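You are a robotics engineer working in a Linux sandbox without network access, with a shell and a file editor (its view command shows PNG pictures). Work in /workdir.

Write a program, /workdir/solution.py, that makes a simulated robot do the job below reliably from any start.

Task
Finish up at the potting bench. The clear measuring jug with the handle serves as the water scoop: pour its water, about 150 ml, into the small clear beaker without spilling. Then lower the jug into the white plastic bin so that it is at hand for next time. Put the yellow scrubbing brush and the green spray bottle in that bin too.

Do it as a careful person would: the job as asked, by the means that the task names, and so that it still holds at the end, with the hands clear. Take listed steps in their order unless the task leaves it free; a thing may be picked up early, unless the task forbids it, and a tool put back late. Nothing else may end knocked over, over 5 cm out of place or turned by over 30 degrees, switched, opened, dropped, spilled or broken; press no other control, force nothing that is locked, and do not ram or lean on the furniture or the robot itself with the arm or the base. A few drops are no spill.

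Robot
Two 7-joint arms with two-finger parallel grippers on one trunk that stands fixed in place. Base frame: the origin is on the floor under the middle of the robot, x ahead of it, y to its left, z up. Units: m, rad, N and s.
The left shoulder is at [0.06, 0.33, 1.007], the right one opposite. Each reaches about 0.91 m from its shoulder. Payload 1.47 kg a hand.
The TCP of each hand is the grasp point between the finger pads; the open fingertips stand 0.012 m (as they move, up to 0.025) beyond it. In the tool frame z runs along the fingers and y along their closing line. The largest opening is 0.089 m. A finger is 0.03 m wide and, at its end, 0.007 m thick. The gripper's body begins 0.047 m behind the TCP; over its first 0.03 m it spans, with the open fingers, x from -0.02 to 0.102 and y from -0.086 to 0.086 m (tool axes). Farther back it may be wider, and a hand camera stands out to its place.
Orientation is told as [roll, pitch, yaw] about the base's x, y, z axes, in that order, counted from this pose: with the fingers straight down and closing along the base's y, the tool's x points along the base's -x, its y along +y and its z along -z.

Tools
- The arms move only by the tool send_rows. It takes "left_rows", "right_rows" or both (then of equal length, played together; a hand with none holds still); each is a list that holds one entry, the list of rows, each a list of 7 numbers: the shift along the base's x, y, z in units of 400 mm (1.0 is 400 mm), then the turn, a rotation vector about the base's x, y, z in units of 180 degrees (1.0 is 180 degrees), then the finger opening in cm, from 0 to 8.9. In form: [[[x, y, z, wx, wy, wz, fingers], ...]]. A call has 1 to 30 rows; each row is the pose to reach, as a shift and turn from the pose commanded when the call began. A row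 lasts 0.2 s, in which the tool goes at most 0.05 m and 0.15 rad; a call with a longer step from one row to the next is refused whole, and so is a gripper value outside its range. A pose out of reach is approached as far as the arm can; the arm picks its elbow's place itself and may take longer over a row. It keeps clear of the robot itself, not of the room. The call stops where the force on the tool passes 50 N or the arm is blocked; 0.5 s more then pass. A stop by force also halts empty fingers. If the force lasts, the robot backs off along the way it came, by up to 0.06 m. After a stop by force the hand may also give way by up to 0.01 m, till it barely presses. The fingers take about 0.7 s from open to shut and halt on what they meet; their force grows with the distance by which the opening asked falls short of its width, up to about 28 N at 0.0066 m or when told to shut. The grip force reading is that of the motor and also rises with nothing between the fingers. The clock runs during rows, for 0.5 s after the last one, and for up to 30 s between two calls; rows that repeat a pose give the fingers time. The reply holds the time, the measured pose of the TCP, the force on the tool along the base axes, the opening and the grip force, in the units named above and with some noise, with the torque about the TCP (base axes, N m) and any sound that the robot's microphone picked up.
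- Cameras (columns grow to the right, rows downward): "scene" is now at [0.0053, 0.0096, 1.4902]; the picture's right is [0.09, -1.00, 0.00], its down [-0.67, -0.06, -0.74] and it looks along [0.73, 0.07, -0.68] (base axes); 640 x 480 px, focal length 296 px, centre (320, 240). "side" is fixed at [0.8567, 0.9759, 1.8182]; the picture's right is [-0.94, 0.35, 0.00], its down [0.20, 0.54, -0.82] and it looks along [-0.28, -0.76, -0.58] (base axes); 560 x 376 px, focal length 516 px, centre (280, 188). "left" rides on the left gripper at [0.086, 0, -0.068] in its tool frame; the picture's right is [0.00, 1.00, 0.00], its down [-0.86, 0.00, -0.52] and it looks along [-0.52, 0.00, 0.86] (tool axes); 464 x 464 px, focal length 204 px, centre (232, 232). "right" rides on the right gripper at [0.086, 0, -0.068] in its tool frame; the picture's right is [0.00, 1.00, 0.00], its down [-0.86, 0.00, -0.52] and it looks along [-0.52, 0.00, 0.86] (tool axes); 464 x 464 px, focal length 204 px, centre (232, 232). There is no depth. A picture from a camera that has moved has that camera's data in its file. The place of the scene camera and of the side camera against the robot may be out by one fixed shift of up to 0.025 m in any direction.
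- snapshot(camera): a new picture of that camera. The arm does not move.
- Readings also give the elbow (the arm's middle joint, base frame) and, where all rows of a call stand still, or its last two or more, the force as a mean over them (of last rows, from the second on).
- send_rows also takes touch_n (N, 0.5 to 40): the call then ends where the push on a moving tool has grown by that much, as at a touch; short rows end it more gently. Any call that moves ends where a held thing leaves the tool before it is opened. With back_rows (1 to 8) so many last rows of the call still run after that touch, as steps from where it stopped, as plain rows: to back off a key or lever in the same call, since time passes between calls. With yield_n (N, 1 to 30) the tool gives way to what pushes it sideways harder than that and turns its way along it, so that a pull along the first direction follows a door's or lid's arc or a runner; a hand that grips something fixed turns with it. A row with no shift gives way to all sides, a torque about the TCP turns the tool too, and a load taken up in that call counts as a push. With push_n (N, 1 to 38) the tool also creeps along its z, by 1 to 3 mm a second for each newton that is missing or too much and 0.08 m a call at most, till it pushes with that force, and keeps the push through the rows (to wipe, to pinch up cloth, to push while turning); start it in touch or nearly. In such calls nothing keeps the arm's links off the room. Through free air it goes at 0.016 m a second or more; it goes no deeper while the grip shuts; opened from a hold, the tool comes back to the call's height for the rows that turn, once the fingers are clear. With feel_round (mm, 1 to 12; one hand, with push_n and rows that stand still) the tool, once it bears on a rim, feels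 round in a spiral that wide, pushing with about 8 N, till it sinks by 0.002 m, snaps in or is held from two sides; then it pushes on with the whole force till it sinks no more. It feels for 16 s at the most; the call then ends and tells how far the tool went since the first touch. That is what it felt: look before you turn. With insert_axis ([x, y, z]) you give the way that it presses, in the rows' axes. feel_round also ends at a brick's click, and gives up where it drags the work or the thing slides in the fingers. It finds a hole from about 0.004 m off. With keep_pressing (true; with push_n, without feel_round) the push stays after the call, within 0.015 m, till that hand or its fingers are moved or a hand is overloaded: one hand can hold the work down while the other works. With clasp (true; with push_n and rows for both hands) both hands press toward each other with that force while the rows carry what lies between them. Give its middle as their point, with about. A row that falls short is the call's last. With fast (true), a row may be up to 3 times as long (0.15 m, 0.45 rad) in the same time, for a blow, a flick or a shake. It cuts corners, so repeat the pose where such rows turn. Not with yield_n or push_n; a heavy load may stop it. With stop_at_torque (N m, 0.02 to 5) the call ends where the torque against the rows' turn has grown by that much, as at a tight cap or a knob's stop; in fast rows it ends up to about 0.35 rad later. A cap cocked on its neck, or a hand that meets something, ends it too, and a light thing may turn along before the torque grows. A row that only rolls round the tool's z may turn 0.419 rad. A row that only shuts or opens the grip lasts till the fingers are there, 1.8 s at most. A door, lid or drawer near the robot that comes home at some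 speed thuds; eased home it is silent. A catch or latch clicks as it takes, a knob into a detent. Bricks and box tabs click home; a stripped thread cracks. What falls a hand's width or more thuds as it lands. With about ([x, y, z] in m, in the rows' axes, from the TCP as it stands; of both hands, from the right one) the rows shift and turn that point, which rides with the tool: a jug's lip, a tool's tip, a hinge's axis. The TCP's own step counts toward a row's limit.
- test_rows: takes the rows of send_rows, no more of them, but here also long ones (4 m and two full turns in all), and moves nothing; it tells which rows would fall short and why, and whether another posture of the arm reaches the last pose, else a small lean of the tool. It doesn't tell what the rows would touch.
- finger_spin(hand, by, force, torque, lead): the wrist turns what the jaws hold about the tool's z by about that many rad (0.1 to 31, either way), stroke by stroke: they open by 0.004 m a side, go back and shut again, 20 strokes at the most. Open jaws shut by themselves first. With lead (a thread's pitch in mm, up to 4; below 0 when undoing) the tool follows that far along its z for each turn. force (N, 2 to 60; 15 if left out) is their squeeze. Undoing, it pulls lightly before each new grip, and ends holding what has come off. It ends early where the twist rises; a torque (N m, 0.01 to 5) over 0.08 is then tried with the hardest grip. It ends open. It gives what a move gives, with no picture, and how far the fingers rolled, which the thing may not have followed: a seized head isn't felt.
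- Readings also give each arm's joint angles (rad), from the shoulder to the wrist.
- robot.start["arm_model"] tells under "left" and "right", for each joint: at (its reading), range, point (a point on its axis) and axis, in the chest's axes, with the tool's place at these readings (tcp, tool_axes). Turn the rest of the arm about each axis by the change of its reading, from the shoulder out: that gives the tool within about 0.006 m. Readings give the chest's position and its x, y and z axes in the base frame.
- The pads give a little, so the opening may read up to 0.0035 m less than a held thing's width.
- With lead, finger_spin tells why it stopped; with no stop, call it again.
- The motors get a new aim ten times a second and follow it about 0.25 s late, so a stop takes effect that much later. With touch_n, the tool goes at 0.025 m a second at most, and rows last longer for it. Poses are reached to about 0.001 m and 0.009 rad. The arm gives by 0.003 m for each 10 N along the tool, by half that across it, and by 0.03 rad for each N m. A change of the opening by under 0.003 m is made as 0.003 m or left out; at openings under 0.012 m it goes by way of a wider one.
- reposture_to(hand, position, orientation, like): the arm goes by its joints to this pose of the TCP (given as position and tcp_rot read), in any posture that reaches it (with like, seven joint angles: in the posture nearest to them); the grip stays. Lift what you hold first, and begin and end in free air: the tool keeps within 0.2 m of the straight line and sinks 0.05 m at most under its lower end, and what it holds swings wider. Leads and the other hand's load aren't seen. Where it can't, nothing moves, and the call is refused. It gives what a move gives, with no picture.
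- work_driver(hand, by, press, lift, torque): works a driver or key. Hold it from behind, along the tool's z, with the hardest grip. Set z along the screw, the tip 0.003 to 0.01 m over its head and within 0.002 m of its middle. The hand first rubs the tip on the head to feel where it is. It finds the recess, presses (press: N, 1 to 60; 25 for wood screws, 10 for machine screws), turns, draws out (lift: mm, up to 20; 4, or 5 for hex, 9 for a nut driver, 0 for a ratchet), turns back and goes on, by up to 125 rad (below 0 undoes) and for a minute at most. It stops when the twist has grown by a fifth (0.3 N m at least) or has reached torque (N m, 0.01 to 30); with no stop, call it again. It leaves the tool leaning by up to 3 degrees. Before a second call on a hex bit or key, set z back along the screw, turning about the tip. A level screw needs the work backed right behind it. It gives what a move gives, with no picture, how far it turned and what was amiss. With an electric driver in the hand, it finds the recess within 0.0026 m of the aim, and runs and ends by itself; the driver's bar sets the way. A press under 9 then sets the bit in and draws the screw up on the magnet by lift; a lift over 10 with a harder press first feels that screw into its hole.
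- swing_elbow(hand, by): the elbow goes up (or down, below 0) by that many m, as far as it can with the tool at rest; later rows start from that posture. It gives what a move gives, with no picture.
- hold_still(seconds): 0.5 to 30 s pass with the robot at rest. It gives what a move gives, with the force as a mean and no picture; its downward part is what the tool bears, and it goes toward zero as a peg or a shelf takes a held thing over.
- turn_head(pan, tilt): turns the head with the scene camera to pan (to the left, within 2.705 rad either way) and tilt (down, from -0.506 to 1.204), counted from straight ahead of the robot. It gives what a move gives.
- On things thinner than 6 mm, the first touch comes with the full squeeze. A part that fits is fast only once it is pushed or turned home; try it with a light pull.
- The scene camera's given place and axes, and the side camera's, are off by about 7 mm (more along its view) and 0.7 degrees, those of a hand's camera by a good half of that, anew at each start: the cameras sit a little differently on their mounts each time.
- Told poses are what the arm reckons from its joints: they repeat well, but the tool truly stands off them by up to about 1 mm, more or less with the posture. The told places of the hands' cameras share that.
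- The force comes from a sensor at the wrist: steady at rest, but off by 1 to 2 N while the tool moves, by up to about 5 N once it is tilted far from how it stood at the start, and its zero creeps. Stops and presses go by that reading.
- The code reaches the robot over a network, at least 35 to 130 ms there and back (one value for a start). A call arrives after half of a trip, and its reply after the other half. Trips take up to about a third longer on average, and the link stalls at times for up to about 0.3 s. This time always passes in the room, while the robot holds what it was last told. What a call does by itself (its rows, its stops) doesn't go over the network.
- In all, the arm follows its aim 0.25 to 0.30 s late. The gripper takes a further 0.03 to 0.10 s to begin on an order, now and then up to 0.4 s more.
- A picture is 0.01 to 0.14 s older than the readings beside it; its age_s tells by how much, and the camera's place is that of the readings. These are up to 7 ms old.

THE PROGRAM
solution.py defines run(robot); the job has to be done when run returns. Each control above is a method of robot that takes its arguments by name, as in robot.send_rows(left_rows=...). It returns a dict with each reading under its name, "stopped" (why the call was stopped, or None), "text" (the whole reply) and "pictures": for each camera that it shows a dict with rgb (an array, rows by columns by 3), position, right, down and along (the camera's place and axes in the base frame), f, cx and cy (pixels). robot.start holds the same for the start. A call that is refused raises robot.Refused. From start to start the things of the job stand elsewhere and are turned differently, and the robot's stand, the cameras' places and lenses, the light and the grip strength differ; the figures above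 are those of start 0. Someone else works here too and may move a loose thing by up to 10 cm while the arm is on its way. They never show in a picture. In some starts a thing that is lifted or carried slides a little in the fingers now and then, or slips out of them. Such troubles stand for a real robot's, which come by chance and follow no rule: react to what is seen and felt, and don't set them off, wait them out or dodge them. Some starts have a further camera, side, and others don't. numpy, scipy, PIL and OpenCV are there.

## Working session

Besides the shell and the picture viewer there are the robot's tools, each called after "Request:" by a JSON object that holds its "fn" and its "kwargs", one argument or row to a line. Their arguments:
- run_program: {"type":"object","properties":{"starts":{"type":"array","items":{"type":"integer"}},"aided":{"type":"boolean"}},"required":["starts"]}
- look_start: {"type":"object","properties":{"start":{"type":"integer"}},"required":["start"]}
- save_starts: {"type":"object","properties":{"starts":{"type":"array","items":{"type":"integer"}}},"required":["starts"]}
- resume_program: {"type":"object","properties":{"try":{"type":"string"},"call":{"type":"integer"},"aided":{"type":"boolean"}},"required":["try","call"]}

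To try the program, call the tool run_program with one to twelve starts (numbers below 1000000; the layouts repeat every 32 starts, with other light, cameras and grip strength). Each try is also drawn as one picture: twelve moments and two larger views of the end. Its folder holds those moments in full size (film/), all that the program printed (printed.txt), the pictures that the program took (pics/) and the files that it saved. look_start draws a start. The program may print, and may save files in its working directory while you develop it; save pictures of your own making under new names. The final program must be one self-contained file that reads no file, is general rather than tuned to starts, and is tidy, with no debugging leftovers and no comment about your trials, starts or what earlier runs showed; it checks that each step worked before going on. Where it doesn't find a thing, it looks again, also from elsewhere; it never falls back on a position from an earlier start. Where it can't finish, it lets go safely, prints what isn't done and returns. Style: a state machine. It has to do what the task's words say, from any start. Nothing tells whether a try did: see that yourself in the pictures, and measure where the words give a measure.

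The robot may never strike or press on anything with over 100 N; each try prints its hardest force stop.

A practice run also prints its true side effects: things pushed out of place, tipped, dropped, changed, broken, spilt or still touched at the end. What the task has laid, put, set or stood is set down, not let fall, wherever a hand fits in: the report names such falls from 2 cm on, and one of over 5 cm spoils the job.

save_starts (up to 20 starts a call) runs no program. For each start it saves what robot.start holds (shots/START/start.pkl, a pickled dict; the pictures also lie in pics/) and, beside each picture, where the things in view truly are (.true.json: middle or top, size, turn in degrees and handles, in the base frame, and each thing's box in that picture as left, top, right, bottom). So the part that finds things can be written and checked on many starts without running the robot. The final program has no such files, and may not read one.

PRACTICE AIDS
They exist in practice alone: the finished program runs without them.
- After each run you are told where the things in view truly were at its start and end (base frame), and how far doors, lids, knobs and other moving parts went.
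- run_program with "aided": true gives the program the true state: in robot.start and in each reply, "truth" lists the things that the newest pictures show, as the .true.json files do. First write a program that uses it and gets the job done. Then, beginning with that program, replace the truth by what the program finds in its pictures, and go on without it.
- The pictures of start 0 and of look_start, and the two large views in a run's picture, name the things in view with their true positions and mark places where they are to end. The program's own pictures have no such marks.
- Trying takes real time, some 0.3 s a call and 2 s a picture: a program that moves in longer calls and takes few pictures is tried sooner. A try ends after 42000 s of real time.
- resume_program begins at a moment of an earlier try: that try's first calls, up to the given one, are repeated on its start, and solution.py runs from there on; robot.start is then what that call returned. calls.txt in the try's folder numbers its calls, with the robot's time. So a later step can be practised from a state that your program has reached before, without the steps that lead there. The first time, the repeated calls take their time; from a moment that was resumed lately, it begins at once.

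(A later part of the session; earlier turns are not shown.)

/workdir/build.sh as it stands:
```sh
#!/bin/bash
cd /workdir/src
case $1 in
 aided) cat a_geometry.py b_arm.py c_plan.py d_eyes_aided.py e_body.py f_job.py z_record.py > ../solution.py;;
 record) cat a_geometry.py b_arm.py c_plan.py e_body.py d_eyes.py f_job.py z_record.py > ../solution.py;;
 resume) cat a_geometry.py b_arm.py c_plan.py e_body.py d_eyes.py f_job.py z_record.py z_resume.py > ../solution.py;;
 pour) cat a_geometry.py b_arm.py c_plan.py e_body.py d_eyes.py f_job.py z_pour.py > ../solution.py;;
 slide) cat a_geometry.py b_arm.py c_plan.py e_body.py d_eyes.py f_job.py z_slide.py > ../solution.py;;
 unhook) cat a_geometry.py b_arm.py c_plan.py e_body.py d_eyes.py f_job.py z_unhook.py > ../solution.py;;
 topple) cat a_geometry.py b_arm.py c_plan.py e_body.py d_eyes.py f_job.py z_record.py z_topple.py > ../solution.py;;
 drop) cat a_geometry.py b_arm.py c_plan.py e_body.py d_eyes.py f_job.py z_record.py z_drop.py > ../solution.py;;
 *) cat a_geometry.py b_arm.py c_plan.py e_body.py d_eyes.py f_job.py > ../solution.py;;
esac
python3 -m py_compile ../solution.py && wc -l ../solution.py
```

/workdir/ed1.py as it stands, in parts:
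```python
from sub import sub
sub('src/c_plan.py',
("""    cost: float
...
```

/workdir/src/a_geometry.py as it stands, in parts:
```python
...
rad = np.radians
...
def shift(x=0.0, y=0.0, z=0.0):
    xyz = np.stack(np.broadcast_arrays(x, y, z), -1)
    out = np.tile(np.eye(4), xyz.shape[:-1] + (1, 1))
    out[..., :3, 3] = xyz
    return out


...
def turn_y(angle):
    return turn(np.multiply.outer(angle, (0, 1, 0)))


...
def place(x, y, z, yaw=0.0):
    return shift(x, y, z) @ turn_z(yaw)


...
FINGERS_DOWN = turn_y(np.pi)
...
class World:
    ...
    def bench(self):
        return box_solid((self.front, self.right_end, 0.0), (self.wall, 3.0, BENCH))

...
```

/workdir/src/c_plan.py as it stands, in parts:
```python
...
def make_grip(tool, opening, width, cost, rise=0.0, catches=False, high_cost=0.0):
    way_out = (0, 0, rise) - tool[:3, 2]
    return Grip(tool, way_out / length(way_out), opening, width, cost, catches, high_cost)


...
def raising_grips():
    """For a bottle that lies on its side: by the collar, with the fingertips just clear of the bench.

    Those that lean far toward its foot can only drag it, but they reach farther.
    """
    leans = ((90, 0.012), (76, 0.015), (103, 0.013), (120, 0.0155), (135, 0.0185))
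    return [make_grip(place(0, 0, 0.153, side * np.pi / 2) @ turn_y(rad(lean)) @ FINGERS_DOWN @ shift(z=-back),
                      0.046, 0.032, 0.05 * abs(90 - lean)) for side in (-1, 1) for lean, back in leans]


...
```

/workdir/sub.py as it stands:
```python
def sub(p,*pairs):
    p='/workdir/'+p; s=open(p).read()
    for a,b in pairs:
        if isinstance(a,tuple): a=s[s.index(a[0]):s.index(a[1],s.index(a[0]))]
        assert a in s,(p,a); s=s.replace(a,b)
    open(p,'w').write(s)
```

```bash
cd /workdir && sed -n 1,330p src/f_job.py
```

```text
# ---------------------------------------------------------------- the job

STOW_ORDER = ("jug", "brush", "bottle")
MOST_STEPS, MOST_ERRANDS, MOST_SETBACKS = 240, 10, 3      # in all, for one thing, and in one errand
PARKED = (0.30, 0.58, 1.28, -0.55, 0.9)
LOOKOUTS = [(0.33, 0.30, 1.29, -0.25, 0.85), (0.50, 0.22, 1.27, -0.2, 0.8), (0.45, 0.48, 1.26, -0.7, 0.85),
            (0.35, 0.48, 1.29, 0.2, 0.6)]
HANDY = {"jug": (0.48, 0.13), "brush": (0.48, 0.13), "bottle": (0.62, 0.2)}      # where to set down for a new grip
# The pour: the tilts to pass in degrees, and the turn of one row in rad. The water runs in the last step only.
POUR_STEPS = [((30, 45), 0.05), ((52, 58), 0.025), ((62, 78, 88, 100), 0.03)]
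LEAST_WATER, LEAST_WEIGHT = 0.6, 0.5      # N
LONGEST_SLIDE = 0.011                     # in the fingers; after more, the grip is no longer trusted
UP = np.array([0.0, 0.0, 1.0])


def other(hand):
    return HANDS[hand == "left"]


def must_stand_up(name, world):
    """The bottle is too heavy to be carried level by its collar, and too wide to be held by its body."""
    return name == "bottle" and has_fallen(world.things[name])


@dataclass
class Pour:
    beaker: np.ndarray     # the pose that the lip is aimed at
    heading: float
    extra: float
    load: float            # on the hand, before the jug is tipped


@dataclass
class Errand:
    """What one hand is doing with one thing."""
    name: str
    hand: str
    grip: Grip
    hover: np.ndarray             # the posture from which it comes
    spot: np.ndarray = None       # where on the bench to set it down, if it is only taken for a better grip
    hold: np.ndarray = None       # the tool's pose in the thing's frame, while it is held
    seen: np.ndarray = None       # the same, as the hand's camera sees it
    pour: Pour = None             # while it is over the beaker
    goal: np.ndarray = None       # the thing's pose where it is being set down
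    over: np.ndarray = None       # the tool's pose high over that, once it has started down
    setbacks: int = 0             # troubles since it was gripped; after a few, it is set down for a new grip

    @property
    def label(self):
        return SHAPES[self.name].label

    @property
    def has_slid(self):
        return length((self.hold - self.grip.tool)[:3, 3]) > LONGEST_SLIDE


class Job:
    """The state machine. Each state is a method that does one step, checks it, and returns the next state.

    begin > survey > choose > approach > take > (bring_to_beaker > pour > tip_back >)
        draw_in > bring > set_down > check_place > survey ...
    What has slid in the fingers goes by put_back to set_down, and a fallen bottle by stand_up.
    A state that raises Trouble is followed by recover.
    """

    def __init__(self, robot):
        self.body = Body(robot)
        self.eyes = Eyes(self.body)
        self.parked = {hand: arm.posture_at(*PARKED) for hand, arm in self.body.arms.items()}
        self.lookout = {hand: arm.posture_at(*LOOKOUTS[0]) for hand, arm in self.body.arms.items()}
        self.grips = {"pour": pouring_grips(), "jug": jug_grips(), "brush": brush_grips(), "bottle": bottle_grips(),
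                      "raise": raising_grips()}
        self.errands_begun = dict.fromkeys(STOW_ORDER, 0)
        self.world = None
        self.errand = None
        self.tight = False        # whether the errand makes do with narrow gaps
        self.blocked_spots = []
        self.times_emptied, self.water_out = 0, 0.0
        self.stowed = set()
        self.given_up = {}        # the reason for each thing, or for "water"

    def run(self):
        state = self.begin
        for _ in range(MOST_STEPS):
            try:
                state = state()
            except Trouble as trouble:
                print(f"Trouble in {state.__name__}: {trouble}.")
                state = self.recover
            if state is None:
                break
        self.let_go()
        self.report()

    # ---- what is left to do

    @property
    def poured(self):
        return self.times_emptied > 0 and self.water_out > LEAST_WATER

    def must_pour(self, name):
        return name == "jug" and not self.poured and "water" not in self.given_up

    def left_to_stow(self):
        return [name for name in STOW_ORDER if name not in self.stowed and name not in self.given_up]

    def report(self):
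        undone = [] if self.poured else [("water", "the water is not poured into the beaker")]
        undone += [(name, f"the {SHAPES[name].label} is not in the bin") for name in STOW_ORDER
                   if name not in self.stowed]
        for key, text in undone:
            print(f"Not done: {text} ({self.given_up.get(key, 'the job was broken off')}).")
        if not undone:
            print("Done: the water is in the beaker; the jug, the brush and the spray bottle are in the bin.")

    # ---- seeing

    def note(self, name, pose):
        """Enters a thing's pose in the map. What is in the bin goes along when the bin is moved."""
        if name == "bin" and name in self.world.things:
            before = self.world.things[name]
            pose = pose @ turn_z(np.pi * (np.cos(yaw_of(pose) - yaw_of(before)) < 0))
            if has_moved(before, pose, 0.012, rad(4)):
                for inside in self.stowed:
                    self.world = self.world.moved(inside, pose @ invert(before) @ self.world.things[inside])
        self.world = self.world.moved(name, pose)

    def find(self, name, views):
        """Finds a thing: near its last place, or else anywhere. Returns whether it shows."""
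        finder, handled = Finder(name, views, self.world), self.errands_begun.get(name, 0) > 0
        pose = finder.around(self.world.things[name]) if name in self.world.things else None
        if pose is None or handled:
            pose = finder.anywhere(may_lie=handled, unless=pose)
        if pose is not None:
            self.note(name, pose)
        return pose is not None

    def look_for(self, names):
        """Looks from one lookout after the other until these things have shown. Returns those that have not."""
        for lookout in LOOKOUTS:
            self.go_to_lookout(lookout)
            views = self.eyes.look()
            self.world = self.world or self.eyes.get_bearings(views)
            names = [name for name in names if not self.find(name, views)]
            if not names:
                break
        if self.poured:
            self.follow_up("beaker", views)
        return names

    def follow_up(self, name, views):
        """Measures a thing near its last place. Returns whether it shows there."""
        pose = Finder(name, views, self.world).around(self.world.things[name])
        if pose is not None:
            self.note(name, pose)
        return pose is not None

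    def confirm(self, name, views, planned, distance, angle):
        """Measures a thing anew, and checks that the plan made for it still holds."""
        if not self.follow_up(name, views):
            raise Trouble(f"the {SHAPES[name].label} does not show where it was")
        if has_moved(planned, self.world.things[name], distance, angle):
            raise Trouble(f"the {SHAPES[name].label} has been moved")

    def holds_something(self):
        return self.errand is not None and self.errand.hold is not None and self.body.width(self.errand.hand) > 0.002

    def check_hold(self):
        """Checks that the thing is still in the fingers, and measures how it sits there. Returns the hand's view."""
        errand, tool = self.errand, self.body.tool(self.errand.hand)
        if not self.holds_something():
            raise Trouble(f"the {errand.label} is no longer in the fingers")
        views = self.eyes.look(errand.hand)
        finder = Finder(errand.name, views, self.world)
        if errand.seen is None:
            errand.seen = finder.as_seen(tool, errand.hold)
        else:
            back = invert(finder.slide(tool, errand.seen, errand.grip.catches))
            errand.hold, errand.seen = errand.hold @ back, errand.seen @ back
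        self.note(errand.name, tool @ invert(errand.hold))
        return views

    def look_all_round(self):
        """Checks the hold, and returns the views of all cameras."""
        return self.check_hold() + self.eyes.look(other(self.errand.hand), "scene")

    # ---- planning

    def planner(self, hand, name=None, world=None, other_joints=None, tight=False):
        rest = self.parked[other(hand)] if other_joints is None else other_joints
        arms = self.body.arms
        return Planner(arms[hand], world or self.world, arms[other(hand)].solids(rest), name, tight or self.tight)

    def held_plans(self):
        errand = self.errand
        return Plans(cost=np.zeros(1), choice=np.zeros(1, int), joints=self.body.joints(errand.hand)[None],
                     grip=errand.hold[None], leaving=errand.grip.leaving(errand.hold)[None])

    def is_clear(self, route):
        """Whether the hand can take what it holds along the route, if only with narrow gaps."""
        planner = self.planner(self.errand.hand, self.errand.name, tight=True)
        return len(planner.play(self.held_plans(), route[None], holding=True)) > 0

    def ways_on(self, name, hand, world):
        """The grips, and the ways in which this hand can do all that is next for the thing."""
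        planner = self.planner(hand, name, world)
        if self.must_pour(name):
            return self.grips["pour"], planner.pours(planner.takes(self.grips["pour"], self.lookout[hand]))
        if must_stand_up(name, world):
            return self.grips["raise"], planner.stands_up(planner.takes(self.grips["raise"], self.lookout[hand], 8))
        grips = self.grips[name]
        takes = planner.takes(grips, self.lookout[hand], 8)
        takes.cost = takes.cost + np.array([grip.high_cost for grip in grips])[takes.choice]
        return grips, planner.stows(takes)

    def sparing(self, name, ways, world, count=12):
        """The cost and the way to stow a thing that is the cheapest together with stowing the later ones."""
        later = self.left_to_stow()[self.left_to_stow().index(name) + 1:]
        for spot in self.blocked_spots:
            ways.cost = ways.cost + 15 * (length((ways.goal - spot)[:, :2, 3]) < 0.03)
        ways, best = ways.best(count, cell_of(ways.goal, 0.04)), (np.inf, None)
        for k, cost in enumerate(ways.cost):
            if cost + USUAL_COST * len(later) < best[0]:
                cost += self.cost_to_stow(later[0], world.moved(name, ways.goal[k])) if later else 0
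                best = min(best, (cost, ways[k:k + 1]), key=lambda option: option[0])
        return best

    def cost_to_stow(self, name, world):
        """Of this thing, with the hand on its side, and of those after it."""
        hand = HANDS[int(world.things[name][1, 3] < 0)]
        planner = self.planner(hand, name, world)
        takes = planner.takes(self.grips[name], self.lookout[hand], 8)
        ways = planner.stows(takes)
        if len(ways):
            return self.sparing(name, ways, world, 3)[0]
        return 30.0 if len(takes) else 60.0

    def way_to_regrip(self, name, plans_of):
        """The cost, the hand and the way to set the thing down on the bench so that a hand can go on with it."""
        options = []
        for hand, taker in itertools.product(plans_of, HANDS):
            handy = np.multiply(HANDY[name], (1, self.body.arms[taker].outward))
            ways = self.planner(hand, name).shifts(plans_of[hand], handy)
            if len(ways):
                ways = ways.best(8, np.round(yaw_of(ways.goal) / rad(60)))
                options += [(ways.cost[k] + 0.5 * k, hand, taker, ways[k:k + 1]) for k in range(len(ways))]
        best = (np.inf, None, None)
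        for cost, hand, taker, way in sorted(options, key=lambda option: option[0]):
            if cost + 4 > best[0]:
                break
            onward = self.ways_on(name, taker, self.world.moved(name, way.goal[0]))[1]
            if len(onward) and cost + onward.cost.min() < best[0]:
                best = (cost + onward.cost.min(), hand, way)
        return best

    def errands_for(self, name):
        """The (cost, errand) of each hand that can deal with the thing, and of a detour if those are poor."""
        options = []
        for hand in HANDS:
            grips, ways = self.ways_on(name, hand, self.world)
            if len(ways):
                cost = ways.cost.min()
                way = (ways if self.must_pour(name) else self.sparing(name, ways, self.world)[1])[0]
                options.append((cost, Errand(name, hand, grips[way.choice], way.hover)))
        if all(cost > REGRIP_COST + 6 for cost, _ in options):
            grips = self.grips[name]
            takes = {hand: self.planner(hand, name).takes(grips, self.lookout[hand], 10) for hand in HANDS}
            cost, hand, way = self.way_to_regrip(name, takes)
            if way is not None:
                way = way[0]
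                options.append((cost + 4, Errand(name, hand, grips[way.choice], way.hover, way.goal)))
        return options

    # ---- moving

    def draw_back(self, hand, direction, may_rise=True):
        """Takes an empty hand away: in this direction, or else straight up or back, as far as there is room."""
        tool = self.body.tool(hand)
        steps = [far * way for far in (HOVER, CLOSE_BY) for way in (direction, *[UP] * may_rise, -tool[:3, 2])]
        targets = shift(*np.transpose(steps)) @ tool
        plans = Plans(cost=np.zeros(1), joints=self.body.joints(hand)[None]).branch(target=targets)
        plans = self.planner(hand, self.errand and self.errand.name).play(plans, targets[:, None])
        self.body.follow(hand, [plans.target[0] if len(plans) else shift(*0.04 * direction) @ tool], pace=0.015)

    def duck_out(self):
        """Gets the fingers from under the bottle's head, which hooks onto one that opens close below it.

        They are loosened, lowered, opened and drawn back a little. If the bottle has come along, they shed it.
        """
        errand, body, hand = self.errand, self.body, self.errand.hand
        below, back = errand.goal @ errand.grip.leaving(errand.hold)[0], errand.goal[:3, :3] @ errand.grip.way_out
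        body.set_fingers(hand, body.width(hand) + 0.006)
        errand.hold = None
        with suppress(Trouble):
            body.follow(hand, [below], pace=0.003, twist=0.03, touch_n=9)
        body.set_fingers(hand, errand.grip.opening)
        with suppress(Trouble):
            body.follow(hand, [shift(*0.05 * back) @ body.tool(hand)], pace=0.005, touch_n=4)
        shows = self.follow_up(errand.name, self.eyes.look(hand))
        if shows and (body.tool(hand) - self.world.things[errand.name] @ errand.grip.tool)[:3, 3] @ back < 0.012:
            print(f"The {errand.label} has hooked onto a finger.")
            body.set_fingers(hand, WIDE_OPEN)
            with suppress(Trouble):
                body.follow(hand, [shift(z=-0.008) @ body.tool(hand)], pace=0.003, touch_n=9)

    def open_and_leave(self):
        errand, body = self.errand, self.body
        if errand.grip.catches and self.holds_something():
            self.duck_out()
        elif body.set_fingers(errand.hand, errand.grip.opening) > errand.grip.opening + 0.004:
            body.set_fingers(errand.hand, WIDE_OPEN)
        errand.hold = None
        thing = body.tool(errand.hand) @ invert(errand.grip.tool)
        self.draw_back(errand.hand, thing[:3, :3] @ errand.grip.way_out, may_rise=not errand.grip.catches)

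    def swing_to(self, hand, joints):
        """Takes an empty hand to a posture, by a clear way."""
        for _ in range(3):
            now = self.body.joints(hand)
            if np.abs(now - joints).max() < 0.15:
                return
            if self.world is None:
                way = [joints]
            else:
                way = self.planner(hand, other_joints=self.body.joints(other(hand))).swings(now, joints[None])[0]
            if way is not None:
                for posture in way:
                    self.body.swing(hand, posture)
                return
            self.draw_back(hand, UP)
```

```bash
cd /workdir && sed -n 331,620p src/f_job.py; cat src/z_topple.py src/z_drop.py
```

```text
        raise Trouble(f"the {hand} arm has no clear way")

    def go_to_lookout(self, lookout):
        """Raises both hands high over the bench, where their cameras see all of it."""
        for hand in sorted(HANDS, key=lambda hand: -self.body.tool(hand)[0, 3]):
            if np.abs(self.body.joints(hand) - self.lookout[hand]).max() > 0.8:
                self.swing_to(hand, self.parked[hand])
        for hand, arm in self.body.arms.items():
            self.body.follow(hand, [arm.pose_at(*lookout)], pace=0.045)

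    def tipped(self, degrees):
        """The tool's poses at these tilts of the jug over the beaker."""
        pour = self.errand.pour
        return pouring_pose(pour.beaker, pour.heading, pour.extra, rad(degrees)) @ self.errand.hold

    def standing_below(self):
        """The held thing's pose on the bench right below the hand."""
        pose = self.body.tool(self.errand.hand) @ invert(self.errand.hold)
        if not has_fallen(pose):
            pose = place(*pose[:3, 3], yaw_of(pose))
        return shift(z=BENCH - SHAPES[self.errand.name].lowest(pose)) @ pose

    def carry_on(self):
        """The state that goes on with what is held. Water is only poured from a sound grip."""
        errand = self.errand
        if must_stand_up(errand.name, self.world):
            return self.stand_up
        if errand.spot is not None:
            return self.bring
        if self.must_pour(errand.name):
            return self.bring if errand.has_slid or errand.setbacks >= MOST_SETBACKS else self.bring_to_beaker
        return self.draw_in

    def let_go(self):
        """Leaves nothing in the hands, and the hands clear."""
        with suppress(Trouble):
            if self.holds_something():
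                self.body.lower_until_borne(self.errand.hand, 0.3)
                self.errand.goal = self.standing_below()
            if self.errand:
                self.open_and_leave()

    # ---- states

    def begin(self):
        self.body.call("turn_head", pan=0.0, tilt=0.72)
        return self.survey

    def survey(self):
        """Finds all that is still needed."""
        self.errand = None
        for name in self.look_for(["bin", *self.left_to_stow()] + ["beaker"] * self.must_pour("jug")):
            affected = {"bin": ("water", *STOW_ORDER), "beaker": ("water", "jug"), "jug": ("water", "jug")}
            for key in affected.get(name, (name,)):
                self.given_up[key] = f"the {SHAPES[name].label} was not found"
        if not any(self.errands_begun.values()):
            self.world = self.eyes.with_clutter(self.world)
        return self.choose

    def choose(self):
        """Picks the next thing, the hand and the grip."""
        if not self.left_to_stow():
            return None
        name = self.left_to_stow()[0]
        if self.must_pour(name) and has_fallen(self.world.things[name]):
            self.given_up["water"] = "the jug fell over"
        for tight in (False, True):
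            self.tight = tight
            options = self.errands_for(name) if self.errands_begun[name] < MOST_ERRANDS else []
            if options:
                self.errand = min(options, key=lambda option: option[0])[1]
                self.errands_begun[name] += 1
                self.errand.grip.cost += FAILED_COST      # taken back if the grip works
                return self.approach
        if self.must_pour(name):
            self.given_up["water"] = self.given_up[name] = "no hand could pour from the jug"
        elif self.world.in_bin(name):
            self.stowed.add(name)
        else:
            self.given_up[name] = "no hand could take it there"
        return self.choose

    def approach(self):
        """Brings the open hand close, and measures the thing at each stop until two looks agree."""
        errand, body = self.errand, self.body
        planned = self.world.things[errand.name]
        self.swing_to(other(errand.hand), self.parked[other(errand.hand)])
        body.set_fingers(errand.hand, errand.grip.opening)
        self.swing_to(errand.hand, errand.hover)
        distance = HOVER
        for _ in range(6):
            before = self.world.things[errand.name]
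            self.confirm(errand.name, self.eyes.look(errand.hand), planned, 0.025, rad(15))
            now = self.world.things[errand.name]
            if distance == CLOSE_BY and not has_moved(before, now, 0.006, rad(6)):
                return self.take
            distance = CLOSE_BY
            body.follow(errand.hand, [now @ errand.grip.backed_off(distance)], pace=0.02)
        raise Trouble(f"the {errand.label} does not show steadily")

    def take(self):
        """Grips and lifts the thing, and checks that it hangs as it should."""
        errand, body = self.errand, self.body
        pose = self.world.things[errand.name]
        body.follow(errand.hand, [pose @ errand.grip.backed_off(CLOSE_BY), pose @ errand.grip.tool], pace=0.005,
                    touch_n=4)
        empty = body.load(errand.hand)
        if abs(body.set_fingers(errand.hand, 0.0) - errand.grip.width) > 0.006:
            raise Trouble(f"the fingers did not close on the {errand.label} as they should")
        errand.hold = errand.grip.tool
        errand.grip.cost -= FAILED_COST
        self.check_hold()
        if must_stand_up(errand.name, self.world):
            return self.stand_up
        body.follow(errand.hand, [shift(z=0.025) @ body.tool(errand.hand)], pace=0.008)
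        weight = body.load(errand.hand) - empty
        self.check_hold()
        return self.put_back if weight < LEAST_WEIGHT or errand.has_slid else self.carry_on()

    def stand_up(self):
        """Raises the lying bottle onto its foot, or first drags it within easy reach, for a new grip."""
        errand = self.errand
        ways = self.planner(errand.hand, errand.name).stands_up(self.held_plans())
        if not len(ways):
            self.let_go()
            return self.survey
        way = ways.best(1)[0]
        errand.goal = errand.spot = way.goal
        self.body.follow(errand.hand, way.route, pace=0.008, twist=0.05)
        return self.set_down

    def put_back(self):
        """Stands the thing on the bench for a new grip: right below the hand, if there is room for that."""
        errand = self.errand
        errand.goal = errand.spot = self.standing_below()
        route = shift(z=np.array([0.015, 0.0])) @ errand.goal @ errand.hold
        if not self.is_clear(route):
            return self.bring
        self.body.follow(errand.hand, route[:1], pace=0.004, twist=0.03)
        return self.set_down

    def bring_to_beaker(self):
        errand, body = self.errand, self.body
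        pours = self.planner(errand.hand, "jug").pours(self.held_plans())
        if not len(pours):
            return self.bring
        body.follow(errand.hand, pours.route[0], pace=0.02, twist=0.08)
        errand.pour = Pour(self.world.things["beaker"], pours.heading[0], pours.extra[0], body.load(errand.hand))
        return self.pour

    def pour(self):
        """Tips the jug about its lip. Until the water runs, the grip and the beaker are measured anew.

        Then it is emptied in one even turn: a full stream holds together, whereas a trickle scatters drops.
        """
        errand = self.errand
        planned, hold = errand.pour.beaker, errand.hold
        for degrees, twist in POUR_STEPS:
            self.confirm("beaker", self.check_hold(), planned, 0.02, np.inf)
            errand.pour.beaker = self.world.things["beaker"]
            if errand.has_slid:
                raise Trouble("the jug has slid in the fingers")
            route = self.tipped(degrees)
            if has_moved(hold, errand.hold, 0.004, rad(3)) and not self.is_clear(route):
                raise Trouble("the jug has turned in the fingers")
            self.body.follow(errand.hand, route, pace=0.012, twist=twist)
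        self.body.call("hold_still", seconds=2.5)
        self.times_emptied += 1
        return self.tip_back

    def tip_back(self):
        """Rights the jug, and weighs how much water has left it."""
        errand, body = self.errand, self.body
        tilt = np.degrees(tilt_of(body.tool(errand.hand) @ invert(errand.hold)))
        route = self.tipped([degrees for degrees in (78, 62, 45) if degrees < tilt - 3] + [20])
        body.follow(errand.hand, route, pace=0.012, twist=0.08)
        self.water_out += errand.pour.load - body.load(errand.hand)
        errand.pour = None
        if self.times_emptied > 1 and not self.poured:
            self.given_up["water"] = "none came out of the jug"
        if self.must_pour("jug"):
            self.find("beaker", self.look_all_round())
        else:
            self.check_hold()
        return self.carry_on()

    def draw_in(self):
        """Before the thing is lifted over the bin's rim, it is carried low to a safe part of the bench."""
        errand = self.errand
        if SHAPES[errand.name].lowest(self.world.things[errand.name]) < BENCH + BIN_HEIGHT:
            planner = self.planner(errand.hand, errand.name)
            ways = planner.stows(planner.low_moves(self.held_plans()))
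            if len(ways):
                self.body.follow(errand.hand, ways.via[:1], pace=0.02)
                self.check_hold()
                if errand.has_slid:
                    return self.put_back
        return self.bring

    def bring(self):
        """Carries the thing to just over its spot: in the bin, or on the bench if it needs a new grip."""
        errand, body = self.errand, self.body
        planner, planned, ways = self.planner(errand.hand, errand.name), self.world.things["bin"], []
        if errand.spot is not None:
            ways = planner.sets_down(self.held_plans(), errand.spot[None], [0.0], OVER_BENCH, (0.0,))
        elif not self.must_pour(errand.name) and errand.setbacks < MOST_SETBACKS:
            ways = planner.stows(self.held_plans())
            ways = self.sparing(errand.name, ways, self.world)[1] if len(ways) else ways
        if not len(ways):
            ways = self.way_to_regrip(errand.name, {errand.hand: self.held_plans()})[2]
        if ways is None:
            ways = planner.shifts(self.held_plans(), body.tool(errand.hand)[:2, 3])
        if not len(ways) and not self.tight:
            self.tight = True
            return self.bring
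        if not len(ways):
            errand.goal = self.standing_below()
            return self.set_down
        errand.goal, hold = ways.goal[0], errand.hold
        body.follow(errand.hand, ways.route[0, :4], pace=0.025)
        self.confirm("bin", self.look_all_round(), planned, 0.012, rad(4))
        if has_moved(hold, errand.hold, 0.004, rad(2)):
            return self.bring
        errand.over = body.tool(errand.hand)
        body.follow(errand.hand, [shift(z=LAST_DROP) @ errand.goal @ errand.hold], pace=0.005, touch_n=4)
        return self.set_down

    def set_down(self):
        """Lowers the thing until it stands, and lets go."""
        errand = self.errand
        above = (self.body.tool(errand.hand) - errand.goal @ errand.hold)[2, 3]
        self.body.lower_until_borne(errand.hand, max(above, LAST_DROP) + 0.025)
        if not self.holds_something():
            raise Trouble(f"the {errand.label} is no longer in the fingers")
        self.note(errand.name, errand.goal)
        self.open_and_leave()
        return self.check_place

    def check_place(self):
        """Looks where the thing has come to stand: from close by, or else from the lookouts."""
        errand = self.errand
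        views = self.eyes.look(errand.hand)
        if errand.name == "jug" and self.world.in_bin("jug"):
            self.note("jug", Finder("jug", views, self.world, JUG_IN_BIN).near(errand.goal))
        elif not self.follow_up(errand.name, views) and self.look_for([errand.name]):
            return self.survey
        if errand.spot is None and self.world.in_bin(errand.name) and not self.must_pour(errand.name):
            self.stowed.add(errand.name)
        return self.survey

    def recover(self):
        """Goes on with what is still held, after a new look. Else takes the hand away and starts afresh."""
        errand = self.errand
        self.body.call("hold_still", seconds=1.0)
        if self.holds_something():
            errand.setbacks += 1
            if errand.setbacks > 2 * MOST_SETBACKS:
                self.let_go()
                return self.survey
            if errand.pour:
                return self.tip_back
            if errand.over is not None:
                way_back, errand.over = errand.over, None
                self.blocked_spots.append(errand.goal)
                self.body.follow(errand.hand, [way_back], pace=0.01)
            views = self.look_all_round()
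            for name in self.world.things.keys() - self.stowed - {errand.name}:
                self.follow_up(name, views)
            return self.carry_on()
        if errand:
            if errand.hold is not None:
                self.world = self.world.without(errand.name)
            with suppress(Trouble):
                self.open_and_leave()
        return self.survey


def run(robot):
    Job(robot).run()


_choose, _take = Job.choose, Job.take
def choose(self):
    for key in ("water", "jug", "brush"):
        self.given_up[key] = "skipped for practice"
    state = _choose(self)
    if self.errand:
        e = self.errand
        print('errand', e.hand, [k for k, g in enumerate(self.grips['raise']) if g is e.grip], 'tight', self.tight,
              np.round(carry_points(self.world.things['bottle'], np.array([[0, 0, 0], [0, 0, 0.157]])), 3).tolist(),
              self.body.readings['time_s'])
    return state
def take(self):
    if getattr(self, 'toppled', False):
        return _take(self)
    self.toppled = True
    e, body = self.errand, self.body
    pose = self.world.things['bottle']
    body.set_fingers(e.hand, 0.012)
    ahead = (pose @ e.grip.tool)[:3, 2] * (1, 1, 0)
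    up = shift(z=0.045 if e.grip.catches else 0.0)
    with suppress(Trouble):
        body.follow(e.hand, [up @ body.tool(e.hand), shift(*0.035 * ahead) @ up @ pose @ e.grip.tool], pace=0.006)
    body.call('hold_still', seconds=1.5)
    self.world = self.world.without('bottle')
    raise Trouble('pushed over for practice')
Job.choose, Job.take = choose, take


import inspect
DROP = {"jug", "brush", "bottle"}
_follow = Body.follow
def follow(self, hand, route, **k):
    frame = inspect.stack(0)[1]
    job = frame.frame.f_locals.get('self'); e = getattr(job, 'errand', None)
    if frame.function == 'bring' and e.name in DROP and not job.must_pour(e.name) and e.spot is None and len(route) == 4:
        DROP.discard(e.name)
        rng = np.random.default_rng(int(abs(self.joints(hand)).sum() * 1000))
        poses = self.rows_to(hand, route, 0.025, 0.1)
        _follow(self, hand, poses[:rng.integers(2, max(3, int(0.7 * len(poses))))])
        print('drop', e.name, np.round(self.tool(hand)[:3, 3], 2), self.readings['time_s'])
        self.set_fingers(hand, 0.089 if e.name == 'bottle' else e.grip.opening); self.set_fingers(hand, 0.0)
        raise Trouble('let go for practice')
    return _follow(self, hand, route, **k)
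Body.follow = follow
```

```bash
cd /workdir && python3 - <<'E'
from sub import sub
sub('src/c_plan.py',
("""    return [make_grip(place(0, 0, 0.153, side * np.pi / 2) @ turn_y(rad(lean)) @ FINGERS_DOWN @ shift(z=-back),
                      0.046, 0.032, 0.05 * abs(90 - lean)) for side in (-1, 1) for lean, back in leans]
""",
"""    return [make_grip(place(0.0015, 0, 0.154, side * np.pi / 2) @ turn_y(rad(lean)) @ FINGERS_DOWN @ shift(z=-back),
                      0.042, 0.032, 0.05 * abs(90 - lean)) for side in (-1, 1) for lean, back in leans]
"""),
("""by the collar, with the fingertips just clear of the bench.""","""by the collar, with the fingers just clear of the trigger and the bench."""))
E
./build.sh topple
```

```text
2167 ../solution.py
```

```bash
cd /workdir && cat src/e_body.py; sed -n 1,260p src/d_eyes.py
```

```text
# ---------------------------------------------------------------- driving the robot

class Trouble(Exception):
    """A step did not go as it should."""


class Body:
    """The robot's controls, with the latest readings."""

    def __init__(self, robot):
        self.robot = robot
        self.readings = dict(robot.start)
        self.arms = {hand: Arm(robot.start, hand) for hand in HANDS}
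        self.fingers = {hand: self.width(hand) for hand in HANDS}     # the opening last asked for

    def call(self, control, **arguments):
        try:
            reply = getattr(self.robot, control)(**arguments)
        except self.robot.Refused as refusal:
            raise Trouble(f"{control} was refused: {refusal}") from refusal
        self.readings.update(reply)
        return reply

    def tool(self, hand):
        pose = shift(*self.readings[hand + "_position"])
        pose[:3, :3] = Rotation.from_euler("xyz", self.readings[hand + "_tcp_rot"]).as_matrix()
        return pose @ FINGERS_DOWN

    def joints(self, hand):
        return np.array(self.readings[hand + "_joint angles"])

    def width(self, hand):
        return self.readings[hand + "_width"]

    def load(self, hand):
        """The downward force on the hand at rest. Only differences at one attitude of the tool mean much."""
        return -self.call("hold_still", seconds=1.0)[hand + "_mean force"][2]

    def send(self, hand, poses, **options):
        """One call that leads through the poses, a row for each. Returns why it stopped, if it did."""
        move, spin = difference(self.tool(hand), np.array(poses))
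        rows = np.c_[move / 0.4, spin / np.pi, np.full(len(poses), min(100 * self.fingers[hand], 8.9))]
        return self.call("send_rows", **{hand + "_rows": [rows.tolist()]}, **options)["stopped"]

    def rows_to(self, hand, route, pace, twist):
        poses, start = [], self.tool(hand)
        for end in route:
            move, spin = difference(start, end)
            count = int(max(length(move) / pace, length(spin) / twist)) + 1
            poses += [advance(start, move * k / count, spin * k / count) for k in range(1, count + 1)]
            start = end
        return poses

    def follow(self, hand, route, pace=0.03, twist=0.1, **options):
        """Moves in straight lines through the route's poses. Pace (m) and twist (rad) are the steps of a row."""
        poses = self.rows_to(hand, route, pace, twist)
        for part in np.array_split(poses, -(-len(poses) // 29)):
            stopped = self.send(hand, self.rows_to(hand, part[:1], 0.045, 0.14)[-2:] + list(part[1:]), **options)
            if not stopped and has_moved(self.tool(hand), part[-1], 0.004, 0.04):
                stopped = self.send(hand, self.rows_to(hand, part[-1:], pace / 2, twist / 2)[:30], **options)
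            if stopped:
                raise Trouble(f"the {hand} hand was stopped: {stopped}")
            if has_moved(self.tool(hand), part[-1], 0.012, 0.08):
                raise Trouble(f"the {hand} hand fell short")

    def lower_until_borne(self, hand, depth):
        """Goes straight down, gently, until something takes the load off the hand or stops it twice at one height."""
        hanging, lowest, last_touch = self.load(hand), shift(z=-depth) @ self.tool(hand), np.inf
        for _ in range(12):
            stopped = self.send(hand, self.rows_to(hand, [lowest], 0.002, 0.1)[:30], touch_n=3.5)
            if stopped and "blocked" in stopped:
                break
            if stopped:
                self.send(hand, [shift(z=-0.0012) @ self.tool(hand)])
                if hanging - self.load(hand) > 1.5 or last_touch - self.tool(hand)[2, 3] < 0.0008:
                    return
                last_touch = self.tool(hand)[2, 3]
            if self.tool(hand)[2, 3] < lowest[2, 3] + 0.002:
                break
        raise Trouble(f"nothing took the load off the {hand} hand")

    def set_fingers(self, hand, opening):
        self.fingers[hand] = opening
        self.send(hand, [self.tool(hand)])
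        self.call("hold_still", seconds=0.5)
        return self.width(hand)

    def swing(self, hand, joints):
        """Goes to a posture by the joints. A call that is refused, or ends in another posture, is repeated."""
        tool = self.arms[hand].forward(joints[None])[0][0]
        angles = Rotation.from_matrix((tool @ invert(FINGERS_DOWN))[:3, :3]).as_euler("xyz")
        for _ in range(3):
            with suppress(Trouble):
                reply = self.call("reposture_to", hand=hand, position=tool[:3, 3].tolist(),
                                  orientation=angles.tolist(), like=joints.tolist())
                if reply["stopped"] or np.abs(self.joints(hand) - joints).max() < 0.5:
                    break
        if has_moved(self.tool(hand), tool, 0.015, 0.1):
            raise Trouble(f"the {hand} arm did not get to its posture")

    def picture(self, camera):
        return self.call("snapshot", camera=camera)["pictures"][camera]


# ---------------------------------------------------------------- pictures

# Shades as log(red / green) and log(blue / green), less those of the bench's wood. Gloss makes them paler.
SHADES = {"wood": [(0.03, -0.07), (-0.06, 0.1)], "wall": [(-0.45, 0.07)], "white": [(-0.34, 0.35)],
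          "yellow": [(-0.19, -0.48), (-0.23, -0.25), (-0.26, -0.05)], "green": [(-0.97, -0.25), (-0.62, -0.2)],
          "orange": [(0.1, -0.55), (0.14, -1.0), (0.14, -1.5)]}
PALE = {"white": ("white",), "printed": ("white", "yellow", "green", "orange")}
USUAL_WOOD = np.float32([0.43, -0.47, 4.65])


def sample(image, pixels):
    """The image's values at pixel positions (..., 2); zero outside it."""
    flat = pixels.reshape(-1, 2).astype(np.float32)
    values = cv2.remap(image, np.resize(flat, (len(flat) // 1000 + 1, 1000, 2)), None, cv2.INTER_LINEAR)
    return values.reshape((-1,) + image.shape[2:])[:len(flat)].reshape(pixels.shape[:-1] + image.shape[2:])


def blurred(image, blur):
    return cv2.GaussianBlur(image, (0, 0), blur)


def slope(image, blur):
    return (0.5 + 0.5 * blur) * np.dstack(np.gradient(blurred(image, blur))[::-1])


def fill(image, pixels, value):
    corners = np.round(8 * np.clip(pixels, -3000, 3000)).astype(np.int32)
    cv2.fillConvexPoly(image, cv2.convexHull(corners), value, cv2.LINE_8, 3)


def across(pixels, within):
    """Unit steps in the picture across a curve (..., points, 2), away from a pixel within it."""
    along = np.gradient(pixels, axis=-2)
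    normal = along[..., ::-1] * (1, -1) / (length(along)[..., None] + 1e-9)
    return normal * np.sign(np.sum(normal * (pixels - within), -1, keepdims=True))


def bench_grid(xs, ys, z=BENCH):
    return np.stack(np.broadcast_arrays(xs[:, None], ys, z), -1)


def hand_parts(opening):
    """Convex parts that cover the fingers, their links and the gripper's body in a picture."""
    y, tip = opening / 2, finger_tip(opening)
    finger = [(y - 0.0005, tip), (y + 0.009, tip), (y - 0.0005, tip - 0.04), (y + 0.013, tip - 0.04)]
    link = [(y - 0.0005, tip - 0.033), (y + 0.015, tip - 0.033), (y / 2 + 0.002, -0.055), (0.06, -0.055)]
    parts = [np.array([(x, side * y, z) for x in (-0.0165, 0.0165) for y, z in outline])
             for side in (-1, 1) for outline in (finger, link)]
    return parts + [combinations((-0.03, 0.022), (-0.07, 0.07), (-0.06, -0.045)).T]


@dataclass
class Camera:
    """What has been learnt about a camera."""
    offset: np.ndarray = field(default_factory=lambda: np.zeros(3))     # from its told place, in its own axes
    wood: np.ndarray = None                                             # how it sees the bench


class View:
    """One picture. For a hand's camera, hand is the tool's pose and the opening of the fingers."""

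    def __init__(self, picture, camera, hand=None):
        self.camera, self.hand = camera, hand
        self.axes = np.stack([picture[key] for key in ("right", "down", "along")], 1)
        self.told_position = picture["position"]
        self.focal, self.centre = picture["f"], np.array([picture["cx"], picture["cy"]]) - 0.5
        self.size = picture["rgb"].shape[1::-1]
        red, green, blue = np.moveaxis(np.log(blurred(picture["rgb"].astype(np.float32), 0.6) + 4), -1, 0)
        colours = np.dstack([red - green, blue - green, green])
        self.wood = self.wood_in(colours) if camera.wood is None else camera.wood
        self.colours = colours - self.wood
        red, blue, green = np.moveaxis(self.colours, -1, 0)
        self.apart = {name: np.min([np.hypot(red - a, blue - b) for a, b in shades], 0)
                      for name, shades in SHADES.items()}
        speckle = np.uint8(np.minimum(1000 * length(slope(blue + green, 0.7)), 255))
        self.calm = 1 / (1 + (cv2.medianBlur(speckle, 19)[..., None] / np.float32(20)) ** 2)

    @property
    def position(self):
        return self.told_position + self.axes @ self.camera.offset

    def wood_in(self, colours):
        seen = sample(colours, self.project(bench_grid(np.arange(0.4, 0.9, 0.01), np.arange(-0.6, 0.6, 0.01))))
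        seen = seen[(np.abs(seen - USUAL_WOOD) < (0.3, 0.35, 0.7)).all(-1)]
        return np.median(seen, 0) if len(seen) > 200 else USUAL_WOOD

    def project(self, points):
        local = (points - self.position) @ self.axes
        return self.centre + self.focal * local[..., :2] / np.maximum(local[..., 2:], 0.01)

    def mask(self, bodies):
        """1 where the convex bodies (sets of points) show."""
        image = np.zeros(self.size[::-1], np.float32)
        for points in bodies:
            points = points[(points - self.position) @ self.axes[:, 2] > 0.01]
            if len(points) > 2:
                fill(image, self.project(points), 1)
        return image


def remembered(method):
    """Keeps what the method returns in the memory of its object."""
    def recall(self, key):
        if key not in self.memory:
            self.memory[key] = method(self, key)
        return self.memory[key]
    return recall


class Sight:
    """A view made ready for one search: blind where known things are in the way."""

    def __init__(self, view, world=None, name=None):
        self.view, self.project = view, view.project
        self.memory = {}
        things = {other: pose for other, pose in (world.things if world else {}).items() if other != name}
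        covers = [carry_points(things[other], part) for other in things.keys() - {"bin"}
                  for _, part in SHAPES[other].parts]
        if view.hand:
            covers += [carry_points(view.hand[0], part) for part in hand_parts(view.hand[1])]
        self.open = 1 - view.mask(covers)
        self.plain = 1.0       # zero before a pale background
        if world:
            ys = np.arange(world.right_end, 1.0, 0.04)
            top = bench_grid(np.arange(world.front, world.wall, 0.04), ys).reshape(-1, 3)
            wall = combinations([world.wall], ys - 0.3, np.linspace(BENCH - 0.1, BENCH + 0.2, 8)).T
            self.plain = view.mask([top, wall])
            if "bin" in things:
                self.plain *= 1 - view.mask([carry_points(things["bin"], SHAPES["bin"].points)])

    @remembered
    def evidence(self, colour):
        """Per pixel: 1 for that colour, -1 for the background, and less for what may stand in front."""
        apart, names = self.view.apart, PALE.get(colour, (colour,))
        near, others = (np.min([apart[name] for name in apart if (name in names) == own], 0) for own in (True, False))
        own = np.clip(2 * (others - near) / (others + near), -1, 1)
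        background = np.minimum(apart["wood"], apart["wall"]) <= others
        evidence = np.where(background | (own > 0), own, 0.3 * own) * self.open
        return np.minimum(evidence, self.plain) if colour in PALE else evidence

    @remembered
    def slopes(self, blur):
        """Per pixel, two vectors of length up to 1: toward more veil of clear plastic, and toward the darker.

        A clear wall makes what is behind it greyer; it lightens what is dark and dims what is light.
        """
        def level(vectors, noise):
            return vectors / np.sqrt(blurred(np.sum(vectors ** 2, -1), blur) + noise ** 2)[..., None]

        (red, blue, green), calm = np.moveaxis(self.view.colours, -1, 0), self.view.calm
        way = np.tanh((0.6 - blurred(blue + green, 3)) / 0.2)[..., None]
        slopes = np.dstack([level(slope(blue - red, blur) + 0.7 * way * calm * slope(blue + green, blur), 0.03),
                            level(-calm * slope(green, blur), 0.02)])
        return slopes * cv2.erode(self.open, np.ones((5, 5)))[..., None]


# ---------------------------------------------------------------- how well poses fit a picture

COARSE, MIDDLING, FINE = 0.003, 0.0012, 0.0006      # how far an edge may be off and still count, in m


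class Coloured:
    """The look of an opaque thing: the colours within its outline."""
    round, tries, enough, least_seen = False, 36, 0.4, 40

    def __init__(self, parts):
        self.colours = list(dict.fromkeys(colour for colour, _ in parts))
        self.parts = [corners for _, corners in parts]
        self.labels = [1 + self.colours.index(colour) for colour, _ in parts]
        self.middles = np.array([corners.mean(0) for corners in self.parts])
        self.weights = [{"white": 0.5, "printed": 0.3}.get(colour, 1.0) for colour in self.colours]
        self.spots = [hull_points([0.8 * part + 0.2 * part.mean(0) for own, part in parts if own == colour],
                                  24 // len(self.colours)) for colour in self.colours]

    def rough(self, sight, poses):
        return sum(weight * sample(sight.evidence(colour), sight.project(carry_points(poses, spots))).sum(1)
                   for colour, weight, spots in zip(self.colours, self.weights, self.spots))

    def fit(self, sight, poses, _):
        """For each pose: the evidence for it, and how much there could be."""
        sums = np.zeros((len(poses), 2))
        pixels = [sight.project(carry_points(poses, part)) for part in self.parts]
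        far_to_near = np.argsort(-length(carry_points(poses, self.middles) - sight.view.position))
        low = np.clip(np.hstack(pixels).min(1), 0, sight.view.size).astype(int)
        high = np.clip(np.hstack(pixels).max(1) + 2, 0, sight.view.size).astype(int)
        for k in np.flatnonzero((high > low).all(1)):
            labels = np.zeros((high[k] - low[k])[::-1], np.uint8)
            for part in far_to_near[k]:
                fill(labels, pixels[part][k] - low[k], self.labels[part])
            for label, (colour, weight) in enumerate(zip(self.colours, self.weights), 1):
                seen = sight.evidence(colour)[low[k, 1]:high[k, 1], low[k, 0]:high[k, 0]][labels == label]
                sums[k] += weight * seen.sum(), weight * np.abs(seen).sum()
        return sums


@dataclass
class Curve:
    """A line that shows on a clear thing."""
    points: np.ndarray
    within: float              # the height of a point on the thing's axis that lies on its inner side
    outer: float               # the weight of the edge on its outer side,
    inner: float = 0.0         # and of that on its inner side, if it is a ridge
    half_width: float = 0.0    # of the ridge
    breadth: float = 0.0       # of a flat strap, along y
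    dark: bool = False         # a dark line, and not a veil
    upright: bool = False      # only there while the thing is upright


class Clear:
    """The look of a clear, round vessel: its edges."""
    round, tries, enough, least_seen = True, 150, 0.27, 30

    def __init__(self, foot, rim, height, side_weight, curves):
        self.foot, self.flare, self.height = foot, (rim - foot) / height, height
        self.curves, self.side_weight = curves, side_weight

    def sides(self, sight, poses):
        """The two lines along which the wall turns away from the camera."""
        x, y, z = carry_points(invert(poses), sight.view.position[None])[:, 0].T
        heights = self.height * np.linspace(0.2, 0.9, 6)
        radii = self.foot + self.flare * heights
        grazing = np.arccos(np.clip((self.foot + self.flare * z) / np.hypot(x, y), -1, 1))[:, None]
        for angle in np.arctan2(y, x)[:, None] + [-grazing, grazing]:
            points = np.stack(np.broadcast_arrays(radii * np.cos(angle), radii * np.sin(angle), heights), -1)
            yield Curve(points, self.height / 2, self.side_weight * (grazing > 0))

    def rough(self, sight, poses):
        return self.fit(sight, poses, COARSE)[:, 0]

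    def fit(self, sight, poses, leeway):
        """For each pose: the evidence for it, and how much there could be."""
        view = sight.view
        distance = length(carry_points(poses, np.array([[0, 0, self.height]])).mean((0, 1)) - view.position)
        blur = 0.7 * 1.7 ** round(np.log(np.clip(leeway * view.focal / distance / 0.7, 1, 14)) / np.log(1.7))
        sums = np.zeros((len(poses), 2))
        for curve in [*self.curves, *self.sides(sight, poses)]:
            if curve.upright and tilt_of(poses).mean() > rad(15):
                continue
            points = carry_points(poses, curve.points)
            pixels = view.project(points)
            normal = across(pixels, view.project(carry_points(poses, np.array([[0, 0, curve.within]]))))
            reach = np.hypot(0.9 + 0.6 * blur, curve.half_width * view.focal / length(points - view.position))
            if curve.breadth:
                edge = view.project(carry_points(poses, curve.points + (0, curve.breadth / 2, 0)))
                reach = np.maximum(reach, np.abs(np.sum((edge - pixels) * normal, -1)))
            edges = [(reach, -curve.outer), (-reach, curve.inner)] if curve.inner else [(0 * reach, -curve.outer)]
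            for step, weight in edges:
                seen = sample(sight.slopes(blur), pixels + step[..., None] * normal)
                sums[:, 0] += (weight * np.sum((seen[..., 2:] if curve.dark else seen[..., :2]) * normal, -1)).sum(1)
            sums[:, 1] += (abs(curve.outer + curve.inner) * sample(sight.open, pixels)).sum(1)
        return sums


LOOKS = {name: Coloured(shape.parts) for name, shape in SHAPES.items() if shape.parts}
LOOKS["jug"] = Clear(JUG_FOOT, JUG_RIM, JUG_HEIGHT, 0.5, [
    Curve(line(jug_rim(), 0.008) - (0, 0, 0.001), JUG_HEIGHT, 1.0, 0.6, 0.0014),
    Curve(line(JUG_HANDLE, 0.01), 0.07, 1.0, 1.0, 0.004, breadth=0.02),
    Curve(ring(0.0, JUG_FOOT, count=20), 0.0, 0.5),
    Curve(ring(0.026, 0.0502, count=20), 0.026, 0.8, upright=True)])      # the water
LOOKS["beaker"] = Clear(0.034, 0.034, BEAKER_HEIGHT, 1.0, [
```

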